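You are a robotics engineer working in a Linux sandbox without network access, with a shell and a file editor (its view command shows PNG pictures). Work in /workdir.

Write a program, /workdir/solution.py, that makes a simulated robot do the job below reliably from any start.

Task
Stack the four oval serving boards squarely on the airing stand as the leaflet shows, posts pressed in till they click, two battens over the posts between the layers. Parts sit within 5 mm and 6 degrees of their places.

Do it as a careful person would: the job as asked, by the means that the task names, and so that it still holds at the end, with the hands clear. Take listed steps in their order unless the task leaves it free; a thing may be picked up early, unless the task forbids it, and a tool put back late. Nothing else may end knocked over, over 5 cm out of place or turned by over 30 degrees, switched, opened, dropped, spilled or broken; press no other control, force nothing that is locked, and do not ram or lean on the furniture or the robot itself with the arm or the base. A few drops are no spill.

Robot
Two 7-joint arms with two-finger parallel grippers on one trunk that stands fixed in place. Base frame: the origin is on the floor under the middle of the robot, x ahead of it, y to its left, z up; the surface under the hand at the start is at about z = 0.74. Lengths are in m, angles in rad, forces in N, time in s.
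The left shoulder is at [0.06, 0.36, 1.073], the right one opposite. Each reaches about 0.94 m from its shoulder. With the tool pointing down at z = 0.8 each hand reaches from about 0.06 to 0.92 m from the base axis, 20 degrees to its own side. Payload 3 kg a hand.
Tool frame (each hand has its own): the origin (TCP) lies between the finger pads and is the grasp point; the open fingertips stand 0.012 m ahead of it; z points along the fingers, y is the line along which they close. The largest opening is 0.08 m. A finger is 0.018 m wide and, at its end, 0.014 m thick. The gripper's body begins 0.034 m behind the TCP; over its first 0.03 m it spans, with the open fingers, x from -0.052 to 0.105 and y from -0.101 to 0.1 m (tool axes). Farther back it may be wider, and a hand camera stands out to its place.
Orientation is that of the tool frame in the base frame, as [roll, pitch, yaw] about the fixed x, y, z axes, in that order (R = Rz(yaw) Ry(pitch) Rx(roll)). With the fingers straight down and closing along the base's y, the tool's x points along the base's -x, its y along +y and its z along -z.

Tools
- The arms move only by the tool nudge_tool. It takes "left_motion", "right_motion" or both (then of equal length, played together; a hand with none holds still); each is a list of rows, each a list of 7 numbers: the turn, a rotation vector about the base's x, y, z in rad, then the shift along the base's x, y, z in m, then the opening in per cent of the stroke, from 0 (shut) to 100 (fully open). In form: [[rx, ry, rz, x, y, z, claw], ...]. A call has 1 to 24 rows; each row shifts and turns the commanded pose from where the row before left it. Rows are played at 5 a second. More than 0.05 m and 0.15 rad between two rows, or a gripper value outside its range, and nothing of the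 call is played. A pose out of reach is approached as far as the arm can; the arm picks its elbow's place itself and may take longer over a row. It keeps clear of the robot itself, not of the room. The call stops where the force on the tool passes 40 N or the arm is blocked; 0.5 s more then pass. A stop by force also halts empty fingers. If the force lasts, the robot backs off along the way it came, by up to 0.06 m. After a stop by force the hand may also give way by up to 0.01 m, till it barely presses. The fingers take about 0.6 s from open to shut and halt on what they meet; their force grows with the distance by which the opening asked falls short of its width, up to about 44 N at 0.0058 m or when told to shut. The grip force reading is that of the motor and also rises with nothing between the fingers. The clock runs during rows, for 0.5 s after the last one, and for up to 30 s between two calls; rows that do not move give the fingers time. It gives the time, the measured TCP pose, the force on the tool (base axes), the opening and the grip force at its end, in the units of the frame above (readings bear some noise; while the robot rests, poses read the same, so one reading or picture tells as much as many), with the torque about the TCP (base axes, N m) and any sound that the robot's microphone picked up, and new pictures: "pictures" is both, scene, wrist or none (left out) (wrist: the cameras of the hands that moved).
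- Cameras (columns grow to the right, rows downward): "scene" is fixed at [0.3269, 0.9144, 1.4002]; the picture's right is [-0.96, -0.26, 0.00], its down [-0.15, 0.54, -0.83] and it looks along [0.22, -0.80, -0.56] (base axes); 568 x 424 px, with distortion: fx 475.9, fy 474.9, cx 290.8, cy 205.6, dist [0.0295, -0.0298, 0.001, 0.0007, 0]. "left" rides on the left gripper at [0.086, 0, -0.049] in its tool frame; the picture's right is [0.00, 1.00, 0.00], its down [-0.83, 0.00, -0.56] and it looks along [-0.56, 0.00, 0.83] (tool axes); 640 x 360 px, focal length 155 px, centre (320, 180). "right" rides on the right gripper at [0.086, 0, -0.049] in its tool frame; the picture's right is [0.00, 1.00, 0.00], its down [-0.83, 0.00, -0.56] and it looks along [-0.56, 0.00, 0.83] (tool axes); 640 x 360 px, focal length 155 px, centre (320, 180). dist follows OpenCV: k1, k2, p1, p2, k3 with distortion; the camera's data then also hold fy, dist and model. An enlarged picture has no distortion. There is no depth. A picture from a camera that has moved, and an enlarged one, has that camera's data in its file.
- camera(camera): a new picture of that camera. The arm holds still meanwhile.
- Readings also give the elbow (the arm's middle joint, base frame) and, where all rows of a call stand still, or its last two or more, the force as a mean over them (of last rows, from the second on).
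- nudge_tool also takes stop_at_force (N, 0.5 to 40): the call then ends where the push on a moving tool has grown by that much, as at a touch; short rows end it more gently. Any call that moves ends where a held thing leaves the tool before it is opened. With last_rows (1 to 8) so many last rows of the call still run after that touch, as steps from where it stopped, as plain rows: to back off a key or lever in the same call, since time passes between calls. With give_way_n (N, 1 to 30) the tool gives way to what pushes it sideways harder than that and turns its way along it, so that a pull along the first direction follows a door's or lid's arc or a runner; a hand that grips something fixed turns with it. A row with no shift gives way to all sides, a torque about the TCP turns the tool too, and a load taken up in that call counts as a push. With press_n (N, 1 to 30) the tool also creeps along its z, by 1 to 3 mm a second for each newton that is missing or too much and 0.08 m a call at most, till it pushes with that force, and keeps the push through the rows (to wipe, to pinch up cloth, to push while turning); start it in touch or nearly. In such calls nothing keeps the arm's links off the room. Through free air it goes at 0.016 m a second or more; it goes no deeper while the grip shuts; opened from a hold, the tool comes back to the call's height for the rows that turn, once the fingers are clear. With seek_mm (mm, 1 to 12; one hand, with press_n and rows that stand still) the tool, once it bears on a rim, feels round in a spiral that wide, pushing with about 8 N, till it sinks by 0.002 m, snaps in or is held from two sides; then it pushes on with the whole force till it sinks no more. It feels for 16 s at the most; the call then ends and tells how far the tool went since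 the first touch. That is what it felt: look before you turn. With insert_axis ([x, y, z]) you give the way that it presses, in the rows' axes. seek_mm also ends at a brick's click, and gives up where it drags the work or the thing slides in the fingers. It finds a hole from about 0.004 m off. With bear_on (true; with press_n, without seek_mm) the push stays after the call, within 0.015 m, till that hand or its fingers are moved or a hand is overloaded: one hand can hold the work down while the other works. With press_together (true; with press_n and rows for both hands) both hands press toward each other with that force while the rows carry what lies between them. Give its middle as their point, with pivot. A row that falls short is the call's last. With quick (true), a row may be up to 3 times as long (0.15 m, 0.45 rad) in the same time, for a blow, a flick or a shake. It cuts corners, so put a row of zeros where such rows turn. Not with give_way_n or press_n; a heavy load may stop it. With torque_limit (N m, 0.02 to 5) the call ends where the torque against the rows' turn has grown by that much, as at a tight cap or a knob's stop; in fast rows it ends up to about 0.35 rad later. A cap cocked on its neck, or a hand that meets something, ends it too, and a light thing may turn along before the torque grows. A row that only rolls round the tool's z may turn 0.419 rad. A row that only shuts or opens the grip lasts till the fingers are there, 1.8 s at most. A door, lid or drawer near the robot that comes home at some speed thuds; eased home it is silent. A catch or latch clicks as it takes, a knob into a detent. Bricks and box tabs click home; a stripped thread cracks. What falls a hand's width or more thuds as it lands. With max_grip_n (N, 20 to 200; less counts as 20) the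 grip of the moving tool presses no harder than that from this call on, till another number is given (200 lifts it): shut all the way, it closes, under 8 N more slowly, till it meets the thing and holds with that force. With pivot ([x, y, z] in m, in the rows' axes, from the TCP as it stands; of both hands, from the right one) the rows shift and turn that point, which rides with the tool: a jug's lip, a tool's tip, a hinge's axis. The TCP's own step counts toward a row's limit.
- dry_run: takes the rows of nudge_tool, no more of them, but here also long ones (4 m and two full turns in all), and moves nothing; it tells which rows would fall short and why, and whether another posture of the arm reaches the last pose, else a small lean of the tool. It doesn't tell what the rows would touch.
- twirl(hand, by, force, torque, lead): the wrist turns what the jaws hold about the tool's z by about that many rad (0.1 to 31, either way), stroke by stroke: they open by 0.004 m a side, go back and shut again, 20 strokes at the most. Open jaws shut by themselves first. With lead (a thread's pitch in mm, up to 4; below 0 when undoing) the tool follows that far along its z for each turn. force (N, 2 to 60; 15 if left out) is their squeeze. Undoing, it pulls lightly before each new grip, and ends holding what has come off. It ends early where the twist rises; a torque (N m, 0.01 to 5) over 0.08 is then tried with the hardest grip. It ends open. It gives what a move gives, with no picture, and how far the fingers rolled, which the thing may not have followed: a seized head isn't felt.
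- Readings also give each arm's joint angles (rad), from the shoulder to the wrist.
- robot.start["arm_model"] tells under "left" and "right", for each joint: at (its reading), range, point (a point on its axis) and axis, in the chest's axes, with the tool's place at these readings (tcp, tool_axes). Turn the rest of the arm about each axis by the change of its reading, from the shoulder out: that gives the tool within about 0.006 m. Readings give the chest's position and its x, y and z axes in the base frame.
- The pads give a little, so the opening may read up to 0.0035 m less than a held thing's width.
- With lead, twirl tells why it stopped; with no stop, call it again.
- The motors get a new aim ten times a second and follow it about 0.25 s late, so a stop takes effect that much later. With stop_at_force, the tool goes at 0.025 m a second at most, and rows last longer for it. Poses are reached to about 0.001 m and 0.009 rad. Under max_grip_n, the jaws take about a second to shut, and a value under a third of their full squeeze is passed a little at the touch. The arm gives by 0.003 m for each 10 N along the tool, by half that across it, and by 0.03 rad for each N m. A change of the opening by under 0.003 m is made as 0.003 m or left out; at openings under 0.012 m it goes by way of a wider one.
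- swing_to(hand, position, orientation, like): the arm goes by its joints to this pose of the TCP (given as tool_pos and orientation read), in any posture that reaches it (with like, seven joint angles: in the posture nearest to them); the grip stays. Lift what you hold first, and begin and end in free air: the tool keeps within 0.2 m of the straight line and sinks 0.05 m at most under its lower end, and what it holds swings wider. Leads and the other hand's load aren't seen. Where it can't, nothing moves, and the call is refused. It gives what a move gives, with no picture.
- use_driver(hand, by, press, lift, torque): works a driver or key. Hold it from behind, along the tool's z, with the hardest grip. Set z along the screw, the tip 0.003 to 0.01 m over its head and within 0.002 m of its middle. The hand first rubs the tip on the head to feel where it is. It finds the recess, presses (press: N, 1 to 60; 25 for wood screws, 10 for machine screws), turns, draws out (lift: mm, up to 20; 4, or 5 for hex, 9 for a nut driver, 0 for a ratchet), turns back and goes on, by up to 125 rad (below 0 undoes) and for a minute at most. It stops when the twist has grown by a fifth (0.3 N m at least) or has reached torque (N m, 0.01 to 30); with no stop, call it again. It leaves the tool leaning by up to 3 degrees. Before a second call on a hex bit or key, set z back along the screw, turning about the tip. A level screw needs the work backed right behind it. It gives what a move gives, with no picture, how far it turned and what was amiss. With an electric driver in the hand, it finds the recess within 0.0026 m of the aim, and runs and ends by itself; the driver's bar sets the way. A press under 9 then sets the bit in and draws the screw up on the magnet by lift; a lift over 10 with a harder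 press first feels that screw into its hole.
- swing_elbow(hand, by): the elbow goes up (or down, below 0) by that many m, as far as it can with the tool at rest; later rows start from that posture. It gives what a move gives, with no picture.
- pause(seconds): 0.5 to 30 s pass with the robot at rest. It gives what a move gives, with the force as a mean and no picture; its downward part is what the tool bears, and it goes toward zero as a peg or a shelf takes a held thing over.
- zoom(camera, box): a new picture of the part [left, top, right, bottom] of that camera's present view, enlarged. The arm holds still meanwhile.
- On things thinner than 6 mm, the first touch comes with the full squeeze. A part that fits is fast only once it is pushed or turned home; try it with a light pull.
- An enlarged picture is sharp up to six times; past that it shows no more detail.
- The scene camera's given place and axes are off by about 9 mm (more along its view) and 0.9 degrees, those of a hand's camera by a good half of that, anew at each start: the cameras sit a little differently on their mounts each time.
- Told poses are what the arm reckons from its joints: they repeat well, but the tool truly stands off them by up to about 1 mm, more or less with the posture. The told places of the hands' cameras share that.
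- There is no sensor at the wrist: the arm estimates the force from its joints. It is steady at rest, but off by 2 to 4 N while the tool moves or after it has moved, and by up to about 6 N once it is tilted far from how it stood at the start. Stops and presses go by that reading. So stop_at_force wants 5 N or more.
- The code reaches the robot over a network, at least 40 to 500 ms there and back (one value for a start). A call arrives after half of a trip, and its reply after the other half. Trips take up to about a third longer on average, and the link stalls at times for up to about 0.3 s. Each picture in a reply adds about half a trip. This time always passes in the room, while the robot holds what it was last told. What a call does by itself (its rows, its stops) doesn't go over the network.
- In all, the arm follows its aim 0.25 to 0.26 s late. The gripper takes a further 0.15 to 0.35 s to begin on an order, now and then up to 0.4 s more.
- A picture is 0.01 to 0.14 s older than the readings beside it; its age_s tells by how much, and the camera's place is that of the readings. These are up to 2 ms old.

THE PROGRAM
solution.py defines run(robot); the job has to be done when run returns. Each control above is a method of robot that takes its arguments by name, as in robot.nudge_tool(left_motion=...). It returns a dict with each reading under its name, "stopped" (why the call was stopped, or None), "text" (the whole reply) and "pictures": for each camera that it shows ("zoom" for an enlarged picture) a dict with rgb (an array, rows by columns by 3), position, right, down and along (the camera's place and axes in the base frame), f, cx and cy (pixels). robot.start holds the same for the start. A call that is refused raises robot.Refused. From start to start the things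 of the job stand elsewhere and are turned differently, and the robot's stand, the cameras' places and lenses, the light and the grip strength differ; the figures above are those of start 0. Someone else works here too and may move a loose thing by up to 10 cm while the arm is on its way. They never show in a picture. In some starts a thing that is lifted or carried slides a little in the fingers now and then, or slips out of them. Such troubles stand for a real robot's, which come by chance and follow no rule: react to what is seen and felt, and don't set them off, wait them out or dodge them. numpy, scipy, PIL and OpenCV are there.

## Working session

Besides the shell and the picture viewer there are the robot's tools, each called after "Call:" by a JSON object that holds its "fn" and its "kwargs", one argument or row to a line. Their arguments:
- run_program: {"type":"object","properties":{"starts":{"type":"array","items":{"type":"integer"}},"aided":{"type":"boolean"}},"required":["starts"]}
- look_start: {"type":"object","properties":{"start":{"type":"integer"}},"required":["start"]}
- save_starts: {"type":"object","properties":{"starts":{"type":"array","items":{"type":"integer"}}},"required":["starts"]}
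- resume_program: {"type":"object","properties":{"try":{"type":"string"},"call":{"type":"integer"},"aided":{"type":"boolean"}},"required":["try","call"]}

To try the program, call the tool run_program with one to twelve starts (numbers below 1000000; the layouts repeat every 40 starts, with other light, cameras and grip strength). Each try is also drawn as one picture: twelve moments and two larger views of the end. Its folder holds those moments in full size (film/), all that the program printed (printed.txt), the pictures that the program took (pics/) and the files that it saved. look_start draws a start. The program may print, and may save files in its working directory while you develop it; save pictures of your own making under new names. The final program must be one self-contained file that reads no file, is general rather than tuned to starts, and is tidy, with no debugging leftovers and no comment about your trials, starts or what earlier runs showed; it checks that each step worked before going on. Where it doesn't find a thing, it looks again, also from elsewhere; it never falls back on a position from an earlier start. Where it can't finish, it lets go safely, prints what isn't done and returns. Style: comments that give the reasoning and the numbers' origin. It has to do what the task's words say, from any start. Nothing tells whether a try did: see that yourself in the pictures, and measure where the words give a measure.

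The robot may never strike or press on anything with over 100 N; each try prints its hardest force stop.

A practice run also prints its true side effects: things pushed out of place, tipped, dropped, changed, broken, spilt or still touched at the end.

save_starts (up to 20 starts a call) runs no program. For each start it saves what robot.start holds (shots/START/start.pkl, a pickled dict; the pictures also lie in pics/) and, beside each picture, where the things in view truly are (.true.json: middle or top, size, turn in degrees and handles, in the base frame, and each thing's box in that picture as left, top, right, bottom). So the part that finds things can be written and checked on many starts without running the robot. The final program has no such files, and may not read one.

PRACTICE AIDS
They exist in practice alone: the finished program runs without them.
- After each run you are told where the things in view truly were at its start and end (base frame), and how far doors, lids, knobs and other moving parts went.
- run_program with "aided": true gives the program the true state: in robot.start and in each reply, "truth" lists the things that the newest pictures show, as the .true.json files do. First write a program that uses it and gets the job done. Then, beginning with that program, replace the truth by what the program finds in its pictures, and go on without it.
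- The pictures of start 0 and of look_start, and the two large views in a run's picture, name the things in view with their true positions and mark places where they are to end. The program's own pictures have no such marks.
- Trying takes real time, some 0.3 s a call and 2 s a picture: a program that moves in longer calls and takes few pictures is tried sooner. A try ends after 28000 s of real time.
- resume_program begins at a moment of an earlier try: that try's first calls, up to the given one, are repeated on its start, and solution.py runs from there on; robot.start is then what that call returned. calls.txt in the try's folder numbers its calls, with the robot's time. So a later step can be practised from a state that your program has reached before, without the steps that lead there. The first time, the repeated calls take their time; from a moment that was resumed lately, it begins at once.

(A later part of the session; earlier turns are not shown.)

```bash
cd /workdir && cat dev/p4_fit.py dev/p5_find.py
```

```text
# ----------------------------------------------------------------------------
# Shapes, as lists of (convex point set, colour), and fitting their outlines to pictures
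# ----------------------------------------------------------------------------
def placed(T, shape):
    return [(apply(T, points), colour) for points, colour in shape]


def hiders(shape):
    return [(points, None) for points, _ in shape]


def parts_above(shape, z):
    return [(points, colour) for points, colour in shape if points[:, 2].max() > z]


def board_shape():
    """Origin in its middle, z toward the large face. Three lobes each way; the underside is undercut."""
    lobes = [[(0, 77), (35, 76.4), (70, 74), (100, 68.8), (112, 61.4)],
             [(112, 61.4), (122, 60.2), (136.4, 53.4), (143.6, 42.4), (146.4, 30)],
             [(146.4, 30), (154, 25.6), (159, 14), (160, 0)]]
    profile = [(2, 9), (0, 7), (0, 2.5), (4, -4), (11, -9)]     # inset and height, mm
    return [(np.array([[sx * x * (1 - inset / 160), sy * y * (1 - inset / 77), z] for x, y in lobe
                       for inset, z in profile for sx in (-1, 1) for sy in (-1, 1)]) / 1000, "dark")
            for lobe in lobes]


def post_shape(start):
    """The part of a post from this far above the end of its peg, where its origin is."""
    return [(np.vstack([ring(POST_R, start), ring(POST_R, POST_LEN - 0.01), ring(0.0035, POST_LEN)]), "pale")]


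POST_SHAPE = [(np.vstack([ring(0.005, 0), ring(0.005, PEG_LEN)]), "peg"), (post_shape(PEG_LEN)[0][0], "peg")]
BOARD_SHAPE = board_shape()
BATTEN_SHAPE = [(box(*np.outer(BATTEN, (-0.5, 0.5))), "pale")]
STAND_SHAPE = [(box((-0.11, 0.11), (-0.105, 0.105), (0, 0.02)), "blue"),
               (box((-0.1, -0.07), (-0.105, 0.105), (0.02, RAIL_TOP)), "blue"),
               (box((0.07, 0.1), (-0.105, 0.105), (0.02, RAIL_TOP)), "blue")]


def finger_shape(opening):
    """The fingers and the palm in the tool frame, as things that hide others."""
    shape = [(box((-0.03, 0.028), (-0.1, 0.1), (-0.036, -0.04)), None)]
    for s in (-1, 1):
        a = s * opening / 2
        shape.append((box((-0.011, 0.011), (a - s * 0.002, a + s * 0.016), (-0.011, 0.013)), None))
        shape.append((np.vstack([box((-0.012, 0.012), (a + s * 0.005, a + s * 0.017), (-0.008,)),
                                 box((-0.013, 0.013), (a + s * 0.008, a + s * 0.028), (-0.024, -0.036))]), None))
    return shape


def outline(view, shape, spacing=5.0):
    """Points on the visible outline of a shape (later parts lie in front), their outward
    directions in the picture, and their colours. Parts of colour None only hide others."""
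    labels = np.full(view.rgb.shape[:2], -1, np.int32)
    points, normals, owners = [np.zeros((0, 3))], [np.zeros((0, 2))], [np.zeros(0, int)]
    for index, (corners, colour) in enumerate(shape):
        corners = corners[view.depth(corners) > 0.008]
        if len(corners) < 4:
            continue
        pixels, depth = view.project(corners), view.depth(corners)
        hull = cv2.convexHull(pixels.astype(np.float32), returnPoints=False)[:, 0]
        cv2.fillConvexPoly(labels, np.round(pixels[hull] * 8).astype(np.int32), index, shift=3)
        if colour is None:
            continue
        a, b = hull, np.roll(hull, -1)
        sides = pixels[b] - pixels[a]
        ends = np.cumsum(norm(sides, axis=1))
        along = np.arange(spacing / 2, ends[-1], spacing)
        k = np.searchsorted(ends, along)
        length = norm(sides[k], axis=1)
        part = 1 - (ends[k] - along) / length
        part = part * depth[a[k]] / (part * depth[a[k]] + (1 - part) * depth[b[k]])     # undo the perspective
        points.append(corners[a[k]] + part[:, None] * (corners[b[k]] - corners[a[k]]))
        normals.append(sides[k][:, ::-1] * [1, -1] / length[:, None])
        owners.append(np.full(len(k), index))
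    points, normals, owners = np.vstack(points), np.vstack(normals), np.concatenate(owners)
    inside = view.shows(points)
    points, normals, owners, pixels = points[inside], normals[inside], owners[inside], view.project(points[inside])
    colours = np.array([str(colour) for _, colour in shape] + [""])
    inner, outer = (labels[tuple(np.round(pixels + d * normals).astype(int).T[::-1])] for d in (-2, 2.5))
    seen = (colours[inner] == colours[owners]) & (colours[outer] != colours[owners]) & (outer < owners)
    return points[seen], normals[seen], colours[owners[seen]]


def tone_falls(view, pixels, across, colours):
    """How far the tone of each row's colour falls from pixels - across to pixels + across."""
    fall = np.zeros(pixels.shape[:2], np.float32)
    for colour in set(colours):
        mine = colours == colour
        inner, outer = (cv2.remap(view.tones[colour], (pixels[mine] + s * across[mine, None]).astype(np.float32), None,
                                  cv2.INTER_LINEAR, borderMode=cv2.BORDER_REPLICATE) for s in (-1, 1))
        fall[mine] = inner - outer
    return fall


def edges_near(view, points, normals, colours, reach):
    """For each outline point: the offset in pixels of the best edge within reach (m), and its strength."""
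    span = np.maximum(2.0, reach * view.f / view.depth(points))[:, None]
    steps = np.linspace(-1, 1, 41)
    offsets = span * steps
    pixels = view.project(points)[:, None] + offsets[..., None] * normals[:, None]
    fall = tone_falls(view, pixels, np.maximum(1.0, span / 20) * normals, colours)
    best = (np.minimum(fall, 0.25) * (1 - 0.4 * steps ** 2) + 0.1 * fall).argmax(1)
    near = np.abs(offsets - offsets[np.arange(len(best)), best, None]) <= np.maximum(2.0, span / 10)
    peak = (fall * near).max(1)
    weight = (np.maximum(fall - 0.7 * peak[:, None], 0) + 1e-12) * near
    return (weight * offsets).sum(1) / weight.sum(1), peak


def fit_shape(views, shape, guess, spread, reaches, in_front=()):
    """Fit a shape's outline to the edges in the views, searched within each of the reaches (m) in
    turn. spread tells how far its pose may be off the guess: three shifts (m) and three turns (rad)
    in its own axes. Returns the pose and the share of the outline that lies on an edge."""
    spread = np.array(spread, float)
    free = np.diag(spread)[spread > 0]
    p, share = np.zeros(len(free)), 0.0
    for reach in reaches:
        T, matches, total = guess @ twist(p @ free), [], 0
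        for view in views:
            points, normals, colours = outline(view, placed(T, shape) + hiders(in_front) + view.fingers)
            if len(points) == 0:
                continue
            offsets, strength = edges_near(view, points, normals, colours, reach)
            total += len(points)
            points, normals, offsets = (values[strength > 0.05] for values in (points, normals, offsets))
            matches.append((view, apply(inv(T), points), normals * view.depth(points)[:, None] / view.f,
                            view.project(points) + offsets[:, None] * normals))
        if sum(len(match[1]) for match in matches) < 10:
            return guess, 0.0

        def misses(q):
            pose = guess @ twist(q @ free)
            return np.concatenate([np.sum((view.project(apply(pose, local)) - seen) * across, 1)
                                   for view, local, across, seen in matches])

        # Reweighted least squares: edges that belong to other things lose their say. Neighbouring
        # points err alike, so the whole outline counts as 30 measurements.
        tolerance = reach / 4
        for _ in range(4):
            miss = misses(p)
            weight = 1 / (1 + (miss / tolerance) ** 2) / tolerance ** 2 * 30 / len(miss)
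            J = np.column_stack([(misses(p + 1e-3 * d) - miss) / 1e-3 for d in np.eye(len(p))])
            p = p - np.linalg.solve(J.T @ (weight[:, None] * J) + np.eye(len(p)), J.T @ (weight * miss) + p)
        share = np.sum(np.abs(misses(p)) < max(2 * tolerance, 0.0006)) / total
    return guess @ twist(p @ free), share


def search_shape(view, shape, guess):
    """The level pose within 12 cm and 40 degrees of the guess where the outline shows best."""
    points, normals, colours = outline(view, placed(guess, shape) + view.fingers, spacing=12.0)
    if len(points) == 0:
        return guess
    local, across = apply(inv(guess), points), normals * 0.004 * view.f / view.depth(points)[:, None]
    shifts = level_grid(np.eye(4), 0.12, 0.12, 0.004).reshape(-1, 3)
    best, most = guess, 0.0
    for yaw in np.arange(-40, 41, 2.5):
        T = guess @ turn("z", yaw)
        falls = tone_falls(view, view.project(apply(T, local)[:, None] + shifts), across, colours)
        scores = np.clip(falls, -0.2, 0.2).mean(0)
        if scores.max() > most:
            best, most = shift(*shifts[scores.argmax()]) @ T, scores.max()
    return best


# ----------------------------------------------------------------------------
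# Finding things. Colours are in units of the table's grey.
# ----------------------------------------------------------------------------
def is_blue(colour):
    return (colour[..., 2] > 1.12 * colour[..., 0]) & (colour[..., 2] > 0.25)


def is_pale_wood(colour):
    return (colour[..., 0] > 1.3 * colour[..., 2]) & (colour[..., 1] > 0.68 * colour[..., 0]) & (colour[..., 0] > 0.6)


# Kinds of hole: the height of the rim, the diameter and the material round it.
SOCKET = TABLE + RAIL_TOP, SOCKET_D, is_blue
BATTEN_HOLE = TABLE + BATTEN[2], BATTEN_HOLE_D, is_pale_wood
SOCKETS = np.column_stack([CORNERS, [RAIL_TOP] * 4])
BATTEN_HOLES = box((-HOLE_Y, HOLE_Y), (0,), (BATTEN[2] / 2,))


def peaks(score, floor, size):
    """Indices of the local maxima above a floor, the highest first."""
    score = score.astype(np.float32)
    found = np.argwhere((score > floor) & (score == cv2.dilate(score, np.ones((size, size), np.uint8))))
    return [tuple(index) for index in found[np.argsort(-score[tuple(found.T)])]]


def dark_spots(view, z, diameter, is_material):
    """Middles of round dark spots of this diameter in a material whose top is at height z."""
    grid = level_grid(flat(0.58, view.pose[1, 3], 0, z), 0.38, 0.42, diameter / 8)
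    image = view.sample(view.balanced, grid)
    radius = np.hypot(*np.mgrid[-7:8, -7:8])
    disc, rim = (np.float32(m) / m.sum() for m in (radius < 3, (radius > 4.7) & (radius < 6.3)))
    beside = cv2.filter2D(image, -1, rim)
    light = image.sum(2)
    # Against the dimmest part of the rim, so that edges and corners give nothing.
    dimmest = cv2.erode(cv2.GaussianBlur(light, (0, 0), 0.8), np.uint8(rim > 0))
    depth = (dimmest - cv2.filter2D(light, -1, disc)) / (beside.sum(2) + 0.05) * is_material(beside)
    return [grid[index] for index in peaks(depth, 0.12, 9)[:40]]


def hole_middle(view, guess, diameter):
    """The middle of a level round hole near the guess, from its rim; None if there is no such rim."""
    light = view.balanced.sum(2)
    out = ring(1, 0)
    middle = np.array(guess, float)
    for reach in (0.6, 0.4, 0.25):
        radii = diameter / 2 * np.linspace(1 - reach, 1 + reach, 61)
        profiles = view.sample(light, middle + out[:, None] * radii[:, None])
        rise = np.maximum(np.gradient(cv2.GaussianBlur(profiles, (7, 1), 0), axis=1), 0)
        rise = np.maximum(rise - 0.6 * rise.max(1, keepdims=True), 0) + 1e-9
        rim = rise @ radii / rise.sum(1)
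        fit = least_squares(lambda p: out[:, :2] @ p[:2] + p[2] - rim, [0, 0, diameter / 2], loss="cauchy", f_scale=2e-4)
        middle[:2] += fit.x[:2]
    round_enough = np.percentile(np.abs(fit.fun), 70) < 0.0005 and abs(2 * fit.x[2] / diameter - 1) < 0.15
    return middle if round_enough else None


def round_holes(view, z, diameter, is_material):
    middles = [hole_middle(view, spot, diameter) for spot in dark_spots(view, z, diameter, is_material)]
    return [middle for middle in middles if middle is not None]


def find_stand(view):
    """The empty stand, from its square of sockets; the outline then tells which way the rails run.
    Its height is left free in that fit, for the camera may not be calibrated yet."""
    spots = np.array(dark_spots(view, *SOCKET))
    best, most = None, 0.4
    for a, b in permutations(spots, 2):
        side = np.cross(UP, b - a)
        if abs(norm(side) - HOLE_X - HOLE_Y) < 0.012 and all(
                norm(spots - corner - side, axis=1).min() < 0.012 for corner in (a, b)):
            guess = flat(*(a + b + side)[:2] / 2, direction(b - a))
            pose, share = fit_shape([view], STAND_SHAPE, guess, [0.003, 0.003, 0.006, 0, 0, 0.03], [0.008, 0.005, 0.003])
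            if share > most:
                best, most = at_height(pose, TABLE), share
    return best


def wood_mask(view):
    """Pale wood, also on a post's shaded side."""
    r, g, b = cv2.split(view.balanced)
    return np.uint8((r > 1.3 * b) & (g > 0.66 * r) & (r > 0.3))


def tops_seen(view, shape, points):
    """For each point, how high the part of a shape is that the picture shows in its place; 0 where there is none."""
    tops = np.zeros(view.rgb.shape[:2], np.float32)
    for corners in sorted((corners for corners, _ in shape), key=lambda corners: corners[:, 2].max()):
        cv2.fillConvexPoly(tops, np.int32(cv2.convexHull(view.project(corners).astype(np.float32))), corners[:, 2].max())
    pixels = np.clip(np.round(view.project(points)), 0, view.size - 1).astype(int)
    return tops[pixels[..., 1], pixels[..., 0]]


def find_rods(views, middle, known, shape, radii, rod_through):
    """Loose posts or battens near a place, however they lie; radii are their least and greatest half width.
    A point of a rod's axis is well inside pale wood in every view in which no known part hides it. In two
    views at least that wood is no wider than the rod, and belongs neither to a known part nor to another rod."""
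    grid = level_grid(flat(*middle[:2], 0), 0.26, 0.26, 0.004)
    grid = np.vstack([grid + z * UP for z in np.arange(radii[0], 0.19, 0.004)])
    possible, fresh = True, []
    for view in views:
        to_edge = cv2.distanceTransform(wood_mask(view), cv2.DIST_L2, 5)
        size = 1 + 2 * round(radii[1] * view.f / 0.3)
        thickness = cv2.dilate(to_edge, cv2.getStructuringElement(cv2.MORPH_ELLIPSE, (size, size)))
        scale = np.maximum(view.depth(grid), 0.01) / view.f
        inside = view.sample(to_edge, grid, outside=1e9) * scale > radii[0] - 0.003
        hidden = tops_seen(view, known, grid) > grid[..., 2]
        possible &= inside | hidden
        fresh.append(inside & ~hidden & (view.sample(thickness, grid, outside=1e9) * scale < radii[1] + 0.002))
    points, fresh = grid[possible], np.array(fresh)[:, possible]
    rods, explained = [], [part for part in known if part[1] == "pale"]
    for _ in range(12):
        fresh &= np.array([tops_seen(view, explained, points) == 0 for view in views])
        points, fresh = points[fresh.sum(0) >= 2], fresh[:, fresh.sum(0) >= 2]
        if len(points) < 12:
            break
        near = longest_row(points)
        pose = rod_through(views, points[near], known)
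        points, fresh = points[~near], fresh[:, ~near]
        if pose is not None:
            rods.append(pose)
            explained = placed(pose, shape)
    return rods


def find_posts(views, middle, known):
    return find_rods(views, middle, known, post_shape(0), (POST_R, POST_R), post_through)


def find_any_battens(views, middle, known):
    return find_rods(views, middle, known, BATTEN_SHAPE, (BATTEN[2] / 2, norm(BATTEN[1:]) / 2), batten_through)


def longest_row(points):
    """Which of the points lie along the line, a post long at most, that they cover most of."""
    pairs = points[np.random.default_rng(0).integers(len(points), size=(1500, 2))]
    best, most = np.ones(len(points), bool), 0
    for a, b in pairs[np.abs(norm(pairs[:, 1] - pairs[:, 0], axis=1) - 0.09) < 0.06]:
        along = (points - (a + b) / 2) @ (b - a) / norm(b - a)
        aside = norm(np.cross(points - a, b - a), axis=1) / norm(b - a)
        covered = len(np.unique(np.round(along[(aside < 0.003) & (np.abs(along) < POST_LEN / 2)] / 0.005)))
        if covered > most:
            best, most = (aside < 0.006) & (np.abs(along) < 0.12), covered
    return best


def post_through(views, points, known):
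    """The post along a row of points, or None. The width of the wood along the row tells where it ends
    and which end is the peg; a post that stands has its peg down, maybe hidden in the holder."""
    middle = points.mean(0)
    axis = np.linalg.svd(points - middle, full_matrices=False)[2][0]
    heights = np.arange(-0.016, POST_LEN + 0.016, 0.002)
    profile = np.interp(heights, [0, PEG_LEN, PEG_LEN + 0.001, POST_LEN - 0.01, POST_LEN], [0.01, 0.01, 0.014, 0.014, 0.007], 0, 0)
    options = []
    for way in (way for way in (axis, -axis) if way[2] > -0.5):
        line, widths = middle + np.arange(-0.2, 0.2, 0.002)[:, None] * way, []
        for view in views:
            across = np.cross(way, middle - view.pose[:3, 3])
            strip = line[:, None] + np.linspace(-0.011, 0.011, 45)[:, None] * across / norm(across)
            widths.append(0.022 * view.sample(np.float32(wood_mask(view)), strip, outside=1).mean(1))
        misses = np.abs(sliding_window_view(np.minimum(np.min(widths, 0), 0.014), len(profile)) - profile)
        misses = misses[:, heights > (0.03 if way[2] > 0.5 else -1)].mean(1)
        options.append((misses.min(), line[misses.argmin()] - heights[0] * way, way))
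    miss, foot, way = min(options, key=lambda option: option[0])
    guess = shift(*foot) @ turn("z", direction(way)) @ turn("y", 90 - direction([norm(way[:2]), way[2]]))
    pose, share = fit_post(views, guess, [0.006, 0.006, 0.004, 0.05, 0.05, 0])
    axis = post_axis(pose)
    rays = [axis[5] - view.pose[:3, 3] for view in views if view.shows(axis).all()]
    from_the_side = sum(norm(np.cross(ray, pose[:3, 2])) > 0.45 * norm(ray) for ray in rays)
    if miss > 0.002 or share < 0.44 or from_the_side < 2 or not TABLE - 0.004 < axis[:, 2].min() < TABLE + RAIL_TOP + 0.015:
        return None
    return flat(*axis[-1, :2], 0, axis[0, 2]) if tilt(pose) < 1.5 else pose     # the fit is good to a degree


def post_axis(post):
    return apply(post, np.outer(np.linspace(0, POST_LEN, 11), UP))


def fit_post(views, guess, spread):
    """Of a post that stands, only the upper part shows against the table."""
    shape = placed(shift(z=-0.1), POST_SHAPE if tilt(guess) > FALLEN else post_shape(0.04))
    pose, share = fit_shape(views, shape, guess @ shift(z=0.1), spread, [0.006, 0.004, 0.002, 0.0015])
    return pose @ shift(z=-0.1), share


def batten_through(views, points, known):
    """The batten along a row of points, or None; the row is at least as long as the wood between the holes.
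    Its outline hardly tells which face is up, so the pose has a level y axis whichever way the holes run."""
    def level_pose(middle, axis):
        return shift(*middle) @ turn("z", direction(axis)) @ turn("y", -direction([norm(axis[:2]), axis[2]]))

    def best_fit(guesses):
        return max((fit_shape(views, BATTEN_SHAPE, guess @ turn("x", roll), [0.01, 0.004, 0.004, 0.1, 0.03, 0.03],
                              [0.015, 0.008, 0.004, 0.002], in_front) for guess in guesses for roll in (0, 90)),
                   key=lambda fit: fit[1])

    middle = points.mean(0)
    line = level_pose(middle, np.linalg.svd(points - middle, full_matrices=False)[2][0])
    along = apply(inv(line), points)[:, 0]
    in_front = parts_above(known, middle[2])
    pose, _ = best_fit(line @ shift(x=x) for x in (along.mean(), along.min() + 0.08, along.max() - 0.08))
    pose, share = best_fit([level_pose(pose[:3, 3], pose[:3, 0])])
    if share < 0.57 or sum(view.shows(batten_points(pose)).all() for view in views) < 3:
        return None
    return level_pose(pose[:3, 3], pose[:3, 0])


def batten_points(pose):
    return apply(pose, box(np.linspace(-1, 1, 27), (-1, 0, 1), (0,)) * BATTEN / 2)


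def flat_battens(views, known):
    """The known ones and those that two of the views agree on; a raised or slanting one shows elsewhere in each."""
    battens = list(known)
    for a, b in combinations([pose for view in views for pose in find_battens(view)], 2):
        if apart(a, b) < 0.003 and all(apart(a, other) > 0.01 for other in battens):
            battens.append(a)
    return battens


def find_battens(view):
    """Battens that lie on the table, the nearest first: pairs of holes with pale wood between them."""
    spots = dark_spots(view, *BATTEN_HOLE)
    battens = []
    for a, b in combinations(spots, 2):
        if abs(norm(b - a) - 2 * HOLE_Y) < 0.008:
            guess = flat(*(a + b)[:2] / 2, direction(b - a), TABLE + BATTEN[2] / 2)
            strip = level_grid(guess @ shift(z=BATTEN[2] / 2), 0.07, 0.007, 0.007)
            if is_pale_wood(view.sample(view.balanced, strip)).mean() > 0.9:
                pose, share = fit_batten(view, guess)
                if share > 0.35:
                    battens.append(pose)
    return sorted(battens, key=lambda pose: pose[0, 3])


def fit_batten(view, guess, shape=BATTEN_SHAPE):
    return fit_shape([view], shape, guess, [0.003, 0.003, 0, 0, 0, 0.03], [0.005, 0.0025, 0.0015])


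def leaflet_behind(view, batten):
    """The x of the leaflet's white foot, if that shows within 0.12 m behind a batten; else None."""
    grid = level_grid(flat(*batten[:2, 3], 0), 0.12, 0.06, 0.002)
    colours = view.sample(view.balanced, grid)
    neutral = (colours[..., 0] < 1.2 * colours[..., 2]) & (colours[..., 2] > 0.3)
    if not neutral[:, :60].any():
        return None
    white = neutral & (colours[..., 2] > 1.35 * np.median(colours[:, :60, 2][neutral[:, :60]]))
    beyond = grid[0, 68:, 0][white[:, 68:].mean(0) > 0.25]
    return beyond[0] if len(beyond) > 2 else None


def on_edge(x, y, yaw):
    """A board in the rack: its y is up, and its large face looks to the right of the yaw."""
    return flat(x, y, yaw, RACK_MIDDLE) @ turn("x", 90)


def find_boards(views):
    """Boards on edge in the rack, the nearest first. A board's middle plane is dark wood in every
    view, and the air beside it and beyond its ends is not."""
    cell, reach = 0.003, 64
    grid = level_grid(flat(0.64, 0.42, 0, RACK_MIDDLE), 0.42, 0.42, cell)
    slices = []
    for height, half in ((0.068, 0.07), (0.05, 0.125), (0.02, 0.148)):
        darkness = [view.sample(view.tones["dark"], grid + height * UP, outside=-1) for view in views]
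        slices.append((np.clip((np.min(darkness, 0) + 0.55) / 0.25, 0, 1), half))
    y, x = np.mgrid[-reach:reach + 1, -reach:reach + 1] * cell
    yaws, scores = np.arange(-180, 0, 2.0), []
    for yaw in np.radians(yaws):
        along, across = np.abs(x * np.cos(yaw) + y * np.sin(yaw)), np.abs(y * np.cos(yaw) - x * np.sin(yaw))
        score = 0
        for dark, half in slices:
            wood = (along < half) & (across < 0.004)
            sides = (along < half) & (np.abs(across - RACK_PITCH / 2) < 0.004)
            ends = (np.abs(along - 0.18) < 0.01) & (across < 0.004)
            score += cv2.filter2D(dark, -1, np.float32(wood / wood.sum() - 0.4 * sides / sides.sum() - 0.2 * ends / ends.sum()))
        scores.append(score / len(slices))
    boards = []
    for index in peaks(np.max(scores, 0) * (grid[..., 0] > TABLE_EDGE + 0.03), 0.55, 7)[:16]:
        guess = on_edge(*grid[index][:2], yaws[np.argmax([score[index] for score in scores])])
        # The boards stand in one row, side by side with the one that shows best.
        offsets = [inv(other) @ guess for other in boards]
        if all(d[0, 0] > 0.98 and abs(d[0, 3]) < 0.08 and 0.04 < abs(d[2, 3]) < LAYERS * RACK_PITCH for d in offsets):
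            boards.append(guess)
    return sorted(boards, key=lambda pose: pose[0, 3])


def fit_board_on_edge(view, guess):
    """From above a board is a dark stripe, whose long sides tell little about where it ends. So the
    sides are fitted first, then the place along them is searched at which both ends show."""
    spread = [0.003, 0, 0.006, 0.005, 0.05, 0]
    pose, _ = fit_shape([view], BOARD_SHAPE, guess, spread, [0.02, 0.014, 0.007])

    def ends_show(T):
        points, normals, colours = outline(view, placed(T, BOARD_SHAPE) + view.fingers, spacing=1.0)
        way = view.project(points + 0.001 * T[:3, 0]) - view.project(points)
        facing, pixels = np.sum(normals * way, 1) / norm(way, axis=1), view.project(points)[:, None]
        return sum(np.clip(tone_falls(view, pixels[end], width * normals[end], colours[end]), -0.3, 0.3).mean()
                   for end in (facing > 0.7, facing < -0.7) for width in (2, 5) if end.any())

    pose = max((pose @ shift(x=x) for x in np.arange(-0.07, 0.07, 0.002)), key=ends_show)
    return fit_shape([view], BOARD_SHAPE, pose, [0.01, *spread[1:]], [0.007, 0.005, 0.003, 0.002])
```

```bash
cd /workdir && cat dev/p6_stack.py; sed -n 1,330p dev/p7_job.py
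```

```text
# ----------------------------------------------------------------------------
# The stack as far as it is built
# ----------------------------------------------------------------------------
def post_place(k):
    return shift(*CORNERS[k], RAIL_TOP - PEG_LEN)


def board_place(k):
    return shift(z=level(k) + BOARD[2] / 2)


def batten_place(k):
    return flat(HOLE_X if k % 2 else -HOLE_X, 0, 90, level(k // 2 + 1) - BATTEN[2] / 2)


class Stack:
    """Where the stand is and how many parts of each kind are in their places on it."""

    def __init__(self, pose):
        self.pose = pose
        self.posts = self.boards = self.battens = 0

    def middle(self):
        return apply(self.pose, [0, 0, level(self.boards)])

    def shape(self):
        """In the stand's frame, from the bottom up, so that upper parts hide lower ones."""
        shape = list(STAND_SHAPE)
        for layer in range(self.boards):
            shape += placed(board_place(layer), BOARD_SHAPE)
            for k in range(2 * layer, min(self.battens, 2 * layer + 2)):
                shape += placed(batten_place(k), BATTEN_SHAPE)
        for k in range(self.posts):
            covered = level((self.battens + 1 - k % 2) // 2) - RAIL_TOP
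            shape += placed(post_place(k), post_shape(PEG_LEN + covered))
        return shape

    def placed_shape(self):
        return placed(self.pose, self.shape())

    def post_obstacles(self):
        return [(self.pose @ post_place(k), POST_R, POST_R, POST_TOP) for k in range(self.posts)]

    def board_obstacles(self):
        top = TABLE + level(self.boards - 1) + BOARD[2]
        return [(self.pose, *half, top) for half in ((0.112, 0.077), (0.146, 0.06), (0.16, 0.03)) if self.boards]

    def obstacles(self):
        battens = batten_obstacles(self.pose @ batten_place(k) for k in range(self.battens))
        stand = [(self.pose @ shift(*points.mean(0)), *np.ptp(points, axis=0)[:2] / 2, TABLE + points[:, 2].max())
                 for points, _ in STAND_SHAPE]
        return stand + self.post_obstacles() + self.board_obstacles() + battens

    def refit(self, eye, view, in_front=(), top_board=True):
        """Measure the stand's place anew, since it may have been moved. Under 30 per cent of the
        outline on an edge is what chance gives; the stand is then searched for in a whole picture."""
        shape = [(points, colour if top_board or colour != "dark" else None) for points, colour in self.shape()]

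        def fit(view, guess):
            spread = [0.003, 0.003, 0, 0, 0, 0.02]
            pose, share = fit_shape([view], shape, guess, spread, [0.006, 0.004, 0.003], in_front)
            return share, fit_shape([view], shape, pose, spread, [0.0015], in_front)[0]

        share, pose = fit(view, self.pose)
        if share < 0.4:
            view = eye.look()
            share, pose = max((share, pose), fit(view, search_shape(view, self.shape(), self.pose)), key=lambda f: f[0])
        if share < 0.3:
            raise Trouble("the stand is not to be seen")
        self.pose = pose


def loose_post_obstacles(posts):
    """Standing or leaning posts, with 4 mm to spare; a lying one would only roll aside."""
    return [(shift(*point), POST_R + 0.004, POST_R + 0.004, point[2] + 0.004)
            for pose in posts if tilt(pose) < FALLEN for point in post_axis(pose)]


def batten_obstacles(battens):
    """Each in quarters, as it may slant."""
    quarters = [pose @ shift(x=k * BATTEN[0] / 8) for pose in battens for k in (-3, -1, 1, 3)]
    return [(flat(*T[:2, 3], direction(T[:, 0])), BATTEN[0] / 8, BATTEN[1] / 2, T[2, 3] + BATTEN[2] / 2) for T in quarters]


def leaflet_obstacles(foot):
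    """It leans back by 30 degrees; in steps, as high as the gripper's body comes near it."""
    return [(flat(foot + z * np.tan(np.radians(30)) + 0.2, 0, 0), 0.2, 1, TABLE + z + 0.004) for z in np.arange(0, 0.12, 0.008)]


def rack_obstacles(boards):
    return [(pose @ turn("x", -90), half, BOARD[2] / 2, RACK_MIDDLE + top)
            for pose in boards for half, top in ((0.112, 0.077), (0.146, 0.06), (0.16, 0.03))]


# ----------------------------------------------------------------------------
# The job
# ----------------------------------------------------------------------------
POST_GRIP = 0.141                   # above the peg's end: the fingers take the top 30 mm, the palm clears the top
BATTEN_GRIP = 0.045                 # off the middle, so that the high end of the camera's stalk comes over a post
LAY_TILT = 22                       # leaves room for the lower finger to open
LAY_YAW = 2.5                       # drawing that finger out turns the board by about this
TURNING = [0.55, 0.36, 1.17]        # where a board is turned flat, 12 cm over the rack and the posts
TRIES = 8
# Where a finger can push a laid board, in the board's quadrant, and the rim's outward direction there.
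FLANKS = [([BOARD[0] / 2, 0], [1, 0]), ([0, BOARD[1] / 2], [0, 1])]
SHOULDERS = [([0.128, 0.0575], [0.35, 0.937])]


class Job:
    def __init__(self, robot):
        readings = dict(robot.start)
        self.left, self.right = self.arms = [Arm(robot, side, readings) for side in ("left", "right")]
        self.eyes = {arm: Eye(arm, readings["pictures"][arm.side]) for arm in self.arms}
        self.stack = self.working = None
        self.expected = []          # where the next posts, later the next boards, were last seen
        self.rack = []              # the boards that are left, as obstacles
        self.leaflet = []           # the x of its foot, as seen in each picture of the battens
        self.laid_out = []          # where posts, later battens, have been laid to be taken anew
        self.blocked = []           # grips at which the hand met something
        self.carrier = None         # the arm that holds a part
        self.held = self.source = self.width = None     # that part in the tool frame, where it lay, its width
        self.held_well = False      # whether it is held so that it can go on the stack
        self.troubled = False       # whether an attempt at the present step has failed
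        self.upright = None         # how to swing a board back on edge: the hand's pose after, before, its joints before
        self.flip = 0               # which way round the held batten is to lie

    # Handling any part

    def use(self, arm):
        """One arm works at a time."""
        for other in self.arms:
            if other is not arm:
                other.park()
        self.working = arm
        return arm, self.eyes[arm]

    def feel_down(self, arm, goal, grip):
        """Gently, since not everything on the table is known; a grip that proves blocked is remembered."""
        if arm.feel(goal, step=0.003) > 0.003:
            self.blocked.append(grip)
            raise Trouble("the hand met something on the way down")

    def close_on(self, arm, grip, part, widths, way=UP):
        """The last 35 mm go straight down to the part, which has one of the given widths."""
        self.feel_down(arm, shift(*0.035 * way) @ grip, grip)
        self.feel_down(arm, grip, grip)
        gap = arm.gap
        arm.grip(0)
        self.width = next((width for width in widths if arm.holds(width)), None)
        if self.width is None:
            arm.grip(gap)
            raise Trouble("the grip missed")
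        self.carrier, self.held, self.source, self.held_well = arm, inv(arm.pose) @ part, part, False

    def see_held(self, views, shape, spread, reaches):
        """Measure the held part's place anew; tells how far it has slid (m) and turned (degrees) in the fingers."""
        arm = self.carrier
        if not arm.holds(self.width):
            raise Trouble("a part has slipped out")
        pivot = arm.pose @ self.held
        pivot[:3, 3] = arm.pose[:3, 3]
        local = inv(pivot) @ arm.pose @ self.held
        pose, share = fit_shape(views, placed(local, shape), pivot, spread, reaches)
        if share < 0.3:
            raise BadGrip("a part is not to be seen in the fingers")
        self.held = inv(arm.pose) @ pose @ local
        spin, way = between(pivot, pose)
        return norm(way), np.degrees(norm(spin))

    def let_go(self, gap):
        self.carrier.grip(gap)
        self.carrier = self.upright = None

    def put_down(self, place):
        """Set the held part down at a place, as far as it goes, and take the hand away."""
        arm, goal = self.carrier, place @ inv(self.held)
        if self.upright:
            arm.move(at_height(arm.aim, TURNING[2]), self.upright[0], step=0.02)
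            if not arm.swing(*self.upright[1:]):
                raise Trouble("the arm finds no way to turn a board back on edge")
            self.upright = None
        if norm((goal - arm.aim)[:2, 3]) > 0.004:
            arm.travel(shift(z=0.075) @ goal, HIGH, step=0.03)
        arm.feel(shift(z=-0.002) @ goal)
        self.let_go(self.width + 0.012)
        arm.rise(CRUISE)

    def roomy(self, options, obstacles, also=np.eye(4)):
        """Of some (pose, gap), those that an arm reaches with room round its hand, also when the
        pose is moved as given; as (arm, pose, gap), the roomiest first."""
        def room(T, gap):
            return min(clearance(apply(pose, hand_points(gap)), obstacles + self.rack) for pose in (T, also @ T))

        rated = [(min(room(T, gap), 0.015), (arm, T, gap))
                 for arm in sorted(self.arms, key=lambda arm: arm is not self.working) for T, gap in options
                 if arm.can_take(T, also @ T, at_height(T, CRUISE))]
        return [choice for room, choice in sorted(rated, key=lambda option: -option[0]) if room >= 0.003]

    def ready(self, choices):
        """The first of the roomy choices, with its arm made ready."""
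        if not choices:
            raise Trouble("there is no room for the hand")
        self.use(choices[0][0])
        return choices[0]

    # Getting to know the scene

    def find_stand(self):
        arm, eye = self.use(self.left)
        for y in (0.15, 0.0, 0.3):
            eye.go_over([0.6, y, TABLE], 0.4)
            view = eye.look()
            eye.learn_grey(view)
            pose = find_stand(view)
            if pose is not None:
                eye.calibrate([pose], SOCKETS, SOCKET)
                middle = apply(pose, [0, 0, RAIL_TOP])
                arm.park()
                eye.go_over(middle, 0.3)
                pose = find_stand(eye.look(around(middle, 0.17)))
            if pose is not None:
                # Of the two equal ways round, the one whose -y side the left hand comes to best.
                self.stack = Stack(pose @ turn("z", 180 * (abs(wrap(direction(pose[:, 1]) - 40)) > 90)))
                return
        raise Trouble("the stand was not found")

    def calibrate_right_camera(self):
        self.laid_out = []
        self.eyes[self.right].calibrate(self.look_for_battens(), BATTEN_HOLES, BATTEN_HOLE)
        self.leaflet = []
        self.right.park()

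    # Posts

    def look_for_posts(self, eye):
        """The loose posts; those that lean come first, as they may rest against the others. They are sought
        behind the stand, then all round it, and more steeply for one that lies behind something."""
        places = [(apply(self.stack.pose, [0, 0, 0.07]) + [x, y, 0], lean) for x, y, lean in (
            (0.18, 0.03, 20), (0.18, 0.15, 20), (0.18, -0.08, 20), (0.13, 0.15, 5), (0.13, -0.08, 5), (-0.08, 0.15, 5), (-0.08, -0.1, 5))]
        for target, lean in [(pose[:3, 3], 10) for pose in self.laid_out] + places:
            views = eye.look_round(target, (50, 17, -17, -50) if lean == 20 else (80, 25, -25, -80), lean)
            posts = sorted(find_posts(views, target, self.stack.placed_shape()), key=lambda pose: (-tilt(pose), -pose[1, 3]))
            if posts:
                return posts
            self.laid_out = []
        raise Trouble("no post was found")

    def post_grips(self, arm, post, others, leans, places=(POST_GRIP,)):
        """Grips with room round the hand, the best first, as (turn about the post's axis, hand in the frame
        so turned). The fingertips can take a lying post up to 11 mm above its axis."""
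        obstacles = self.stack.obstacles() + self.rack + loose_post_obstacles(others) + [(np.eye(4), 2, 2, TABLE)]
        turns = sorted(range(0, 360, 15), key=lambda by: abs(wrap(heading_of(post @ turn("z", by)) - arm.bearing(post[:3, 3]))))
        for raised, lean, along, by in product((0, 0.004, 0.008, 0.011), leans, places, turns):
            frame = post @ turn("z", by)
            grip = shift(z=raised) @ frame @ hand_down([0, 0, along], 0, lean)
            tried = any(apart(grip, other) < 0.04 and norm(between(grip, other)[0]) < 0.2 for other in self.blocked)
            if (tilt(grip) > 125 and not tried and arm.can_take(grip, shift(z=0.06) @ grip)
                    and min(clearance(arm.outside(shift(z=z) @ grip, 0.024), obstacles) for z in (0, 0.03)) > 0.001):
                yield by, inv(frame) @ grip

    def take_post(self):
        """With the most upright grip that also reaches the socket; beyond 50 degrees the camera loses sight of the peg."""
        arm, eye = self.use(self.left)
        posts = self.expected or self.look_for_posts(eye)
        socket = self.stack.pose @ post_place(self.stack.posts)
        socket = flat(*socket[:2, 3], arm.bearing(socket[:3, 3]), socket[2, 3] + 0.05)
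        for k, post in enumerate(posts):
            self.expected = posts[:k] + posts[k + 1:]
            laid_out = any(apart(post, spot) < 0.15 for spot in self.laid_out)
            if tilt(post) < FALLEN or laid_out:
                for by, local in self.post_grips(arm, post, self.expected, (15, 25, 35, 50)):
                    if arm.can_take(socket @ local):
                        return self.lift_post(arm, post @ turn("z", by), local)
            if not laid_out and self.lay_out_post(arm, post, self.expected):
                self.expected = []
                return self.take_post()
        raise Trouble("no post can be taken")

    def lay_out_post(self, arm, post, others):
        """A fallen post is taken any way it can be and laid along the table's edge, where there is room
        to see which end is its peg and to lean the hand for a proper grip. Tells whether that was done."""
        self.rack = self.rack or rack_obstacles(self.look_for_boards(self.eyes[arm]))
        middle = flat(TABLE_EDGE + 0.05, self.stack.pose[1, 3], 0, TABLE + POST_R)
        for by, local in self.post_grips(arm, post, others, (90, 75, 105, 60, 120), (0.08, 0.11, 0.05, 0.14, 0.025)):
            for way in (90, -90):
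                spot = middle @ turn("z", way) @ turn("y", 90) @ shift(z=-POST_LEN / 2) @ turn("z", by)
                if by % 180 == 0 and arm.can_take(spot @ local):
                    self.lift_post(arm, post @ turn("z", by), local)
                    self.put_down(spot)
                    self.laid_out = [middle]
                    return True
        return False

    def lift_post(self, arm, post, local):
        closing = (post @ local)[:3, 1]
        way = UP - closing * closing[2]         # down between the open fingers, however the post leans
        above = shift(*0.06 * way) @ post @ local
        arm.travel(at_height(above, max(above[2, 3], CRUISE - 0.05)), gap=0.024 if tilt(post) > FALLEN else 0.03)
        self.feel_down(arm, above, post @ local)
        view = self.eyes[arm].look(post_axis(post)[:, None] + around([0, 0, 0], 0.025))
        post, share = fit_post([view], post, [0.005 if tilt(post) < FALLEN else 0, 0.005, 0, 0, 0, 0])
        if share < 0.4:
            raise Trouble("a post is no longer where it was")
        self.close_on(arm, post @ local, post, [2 * POST_R], way)
        # The jaws close further once a post has slid to its tapered top; its peg is then still in the holder.
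        full = arm.opening
        arm.move(shift(*0.026 * way) @ arm.aim, step=0.01)
        if arm.opening < full - 0.0007:
            raise BadGrip("a post has slid in the fingers")

    def put_post(self):
        arm, eye = self.use(self.left)

        def socket():
            return apply(self.stack.pose, SOCKETS[self.stack.posts])

        def over(back, up):
            return flat(*hole[:2], arm.bearing(hole), hole[2] + up) @ shift(x=back) @ inv(self.held)

        def see_peg():
            """The peg stands on the rail, so its height is known and a picture tells the rest."""
            self.held = inv(arm.pose) @ at_height(arm.pose @ self.held, hole[2])
            views = [eye.look(), eye.look(around(hole, 0.02, above=0.02))]
            self.see_held(views, POST_SHAPE, [0.002, 0.001, 0, 0.01, 0.05, 0], [0.012, 0.005, 0.002, 0.001])
            return views[1]

        hole = socket()
        arm.travel(arm.within_reach(hand_down([*hole[:2], HIGH], arm.bearing(hole), 15)), HIGH)
        self.stack.refit(eye, eye.look(around(self.stack.middle(), 0.15)), placed(arm.pose @ self.held, POST_SHAPE))
        hole = socket()

        # Set the peg on the rail just behind its socket. That tells how far the post may have slid,
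        # and the two show in one picture, so the camera's errors cancel.
        arm.travel(over(0.012, 0.035), HIGH)
        if not arm.feel(over(0.012, -0.02), force=6):
            raise Trouble("the peg does not meet the rail")
        hole = hole_middle(see_peg(), hole, SOCKET_D)
        if hole is None:
            raise Trouble("the socket is not to be seen")
        for _ in range(6):
            arm.move(shift(z=0.005) @ arm.aim, step=0.01)
            arm.move(over(0, 0.004), step=0.01)
            arm.trim(self.held[:3, 3], hole + 0.003 * UP)
            arm.feel(shift(z=-0.01) @ arm.aim, force=6)
            if (arm.pose @ self.held)[2, 3] < hole[2] - 0.004:
                break
            see_peg()
        else:
            raise Trouble("a peg does not find its socket")

        # A push fit takes up to 25 N. The way allows for a post that gives in the fingers till its
        # top meets the palm (34 mm), and for the arm's own give of 3 mm for each 10 N.
        arm.heard = ""
        for force in (30, 38):
            if "snap" not in arm.heard:
                arm.run([at_height(arm.aim, POST_TOP - 0.044)], 0.002, stop_at_force=force)
        if "snap" not in arm.heard:
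            raise Trouble("a post does not click")
        self.let_go(0.04)
        self.stack.posts += 1
        arm.move(at_height(arm.aim, CRUISE))

    # Boards

    def look_for_boards(self, eye):
        for y in self.stack.pose[1, 3] + np.array([0.36, 0.28, 0.44]):
            views = []
            for x in (0.56, 0.72):
                eye.go_over([x, y, RACK_MIDDLE], 0.36)
                views.append(eye.look())
            boards = find_boards(views)
            if boards:
                return boards
        raise Trouble("no board was found")

    def board_end(self):
        """Which way the hand leans along the board. The wrist lays a board only with the fingers well
        off the arm's own plane; a stand that is turned far to the left takes the mirrored grip."""
        return -1 if direction(self.stack.pose[:, 1]) > 45 else 1

    def board_grip(self, arm, board):
        """The hand's pose and the board's once it is gripped: 28 mm off the middle, so that the camera's
        stalk passes outside a post. A far board is leant a little toward the robot, as the rack allows."""
        end = self.board_end()
        local = inv(board) @ hand_down(apply(board, [0.028 * end, 0.06, 0]), direction(-end * board[:, 0]), -20 if end > 0 else -25)
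        for tip in (0, 3, 6, 9):
            leaning = board @ shift(y=-BOARD[1] / 2) @ turn("x", tip) @ shift(y=BOARD[1] / 2)
            if arm.slack(shift(z=0.075) @ leaning @ local) > 0.004:
                return leaning @ local, leaning
        raise Trouble("a board is out of reach")

    def see_board(self):
        """The hand clears the posts as long as the board has not slid by more than 10 mm or 10 degrees."""
        slid, turned = self.see_held([self.eyes[self.left].look()], BOARD_SHAPE, [0.002, 0.008, 0.0003, 0.002, 0.002, 0.15],
                                     [0.012, 0.012, 0.008, 0.005, 0.0025, 0.0015])
        if slid > 0.01 or turned > 10:
            raise BadGrip("a board has slid in the fingers")

    def take_board(self):
        arm, eye = self.use(self.left)
        board = (self.expected or self.look_for_boards(eye))[0]
        heading = heading_of(self.board_grip(arm, board)[0])
        arm.travel(arm.within_reach(eye.aimed(board[:3, 3], heading, -19, 0.26)), gap=0.036)
        board, share = fit_board_on_edge(eye.look(), board)
        if share < 0.3:
            raise Trouble("a board is no longer where it was")
        self.expected = [board @ shift(z=-k * RACK_PITCH) for k in range(1, LAYERS - self.stack.boards)]
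        self.rack = rack_obstacles(self.expected)
        grip, leaning = self.board_grip(arm, board)
        # The far finger has to come down behind the board as it stands; it draws the board over as it shuts.
        leant = apart(board @ shift(y=0.06), leaning @ shift(y=0.06))
        arm.move(shift(z=0.075) @ grip, gaps=[0.036 + 2 * leant])
        self.close_on(arm, grip, leaning, [BOARD[2]])
        arm.move(shift(z=0.075) @ grip, step=0.015)
        self.see_board()

    def put_board(self):
        arm, eye = self.use(self.left)
        # A board lands within about 4 mm. If the rack leaves no room to push it back from that end, it is
        # laid a little toward the other.
        aside = 0.003 * (clearance(apply(self.stack.pose, [[-BOARD[0] / 2, 0, 0]]), self.rack) < 0.07)
        # The far edge comes down on the support, the near one stays raised. The large face looks
```

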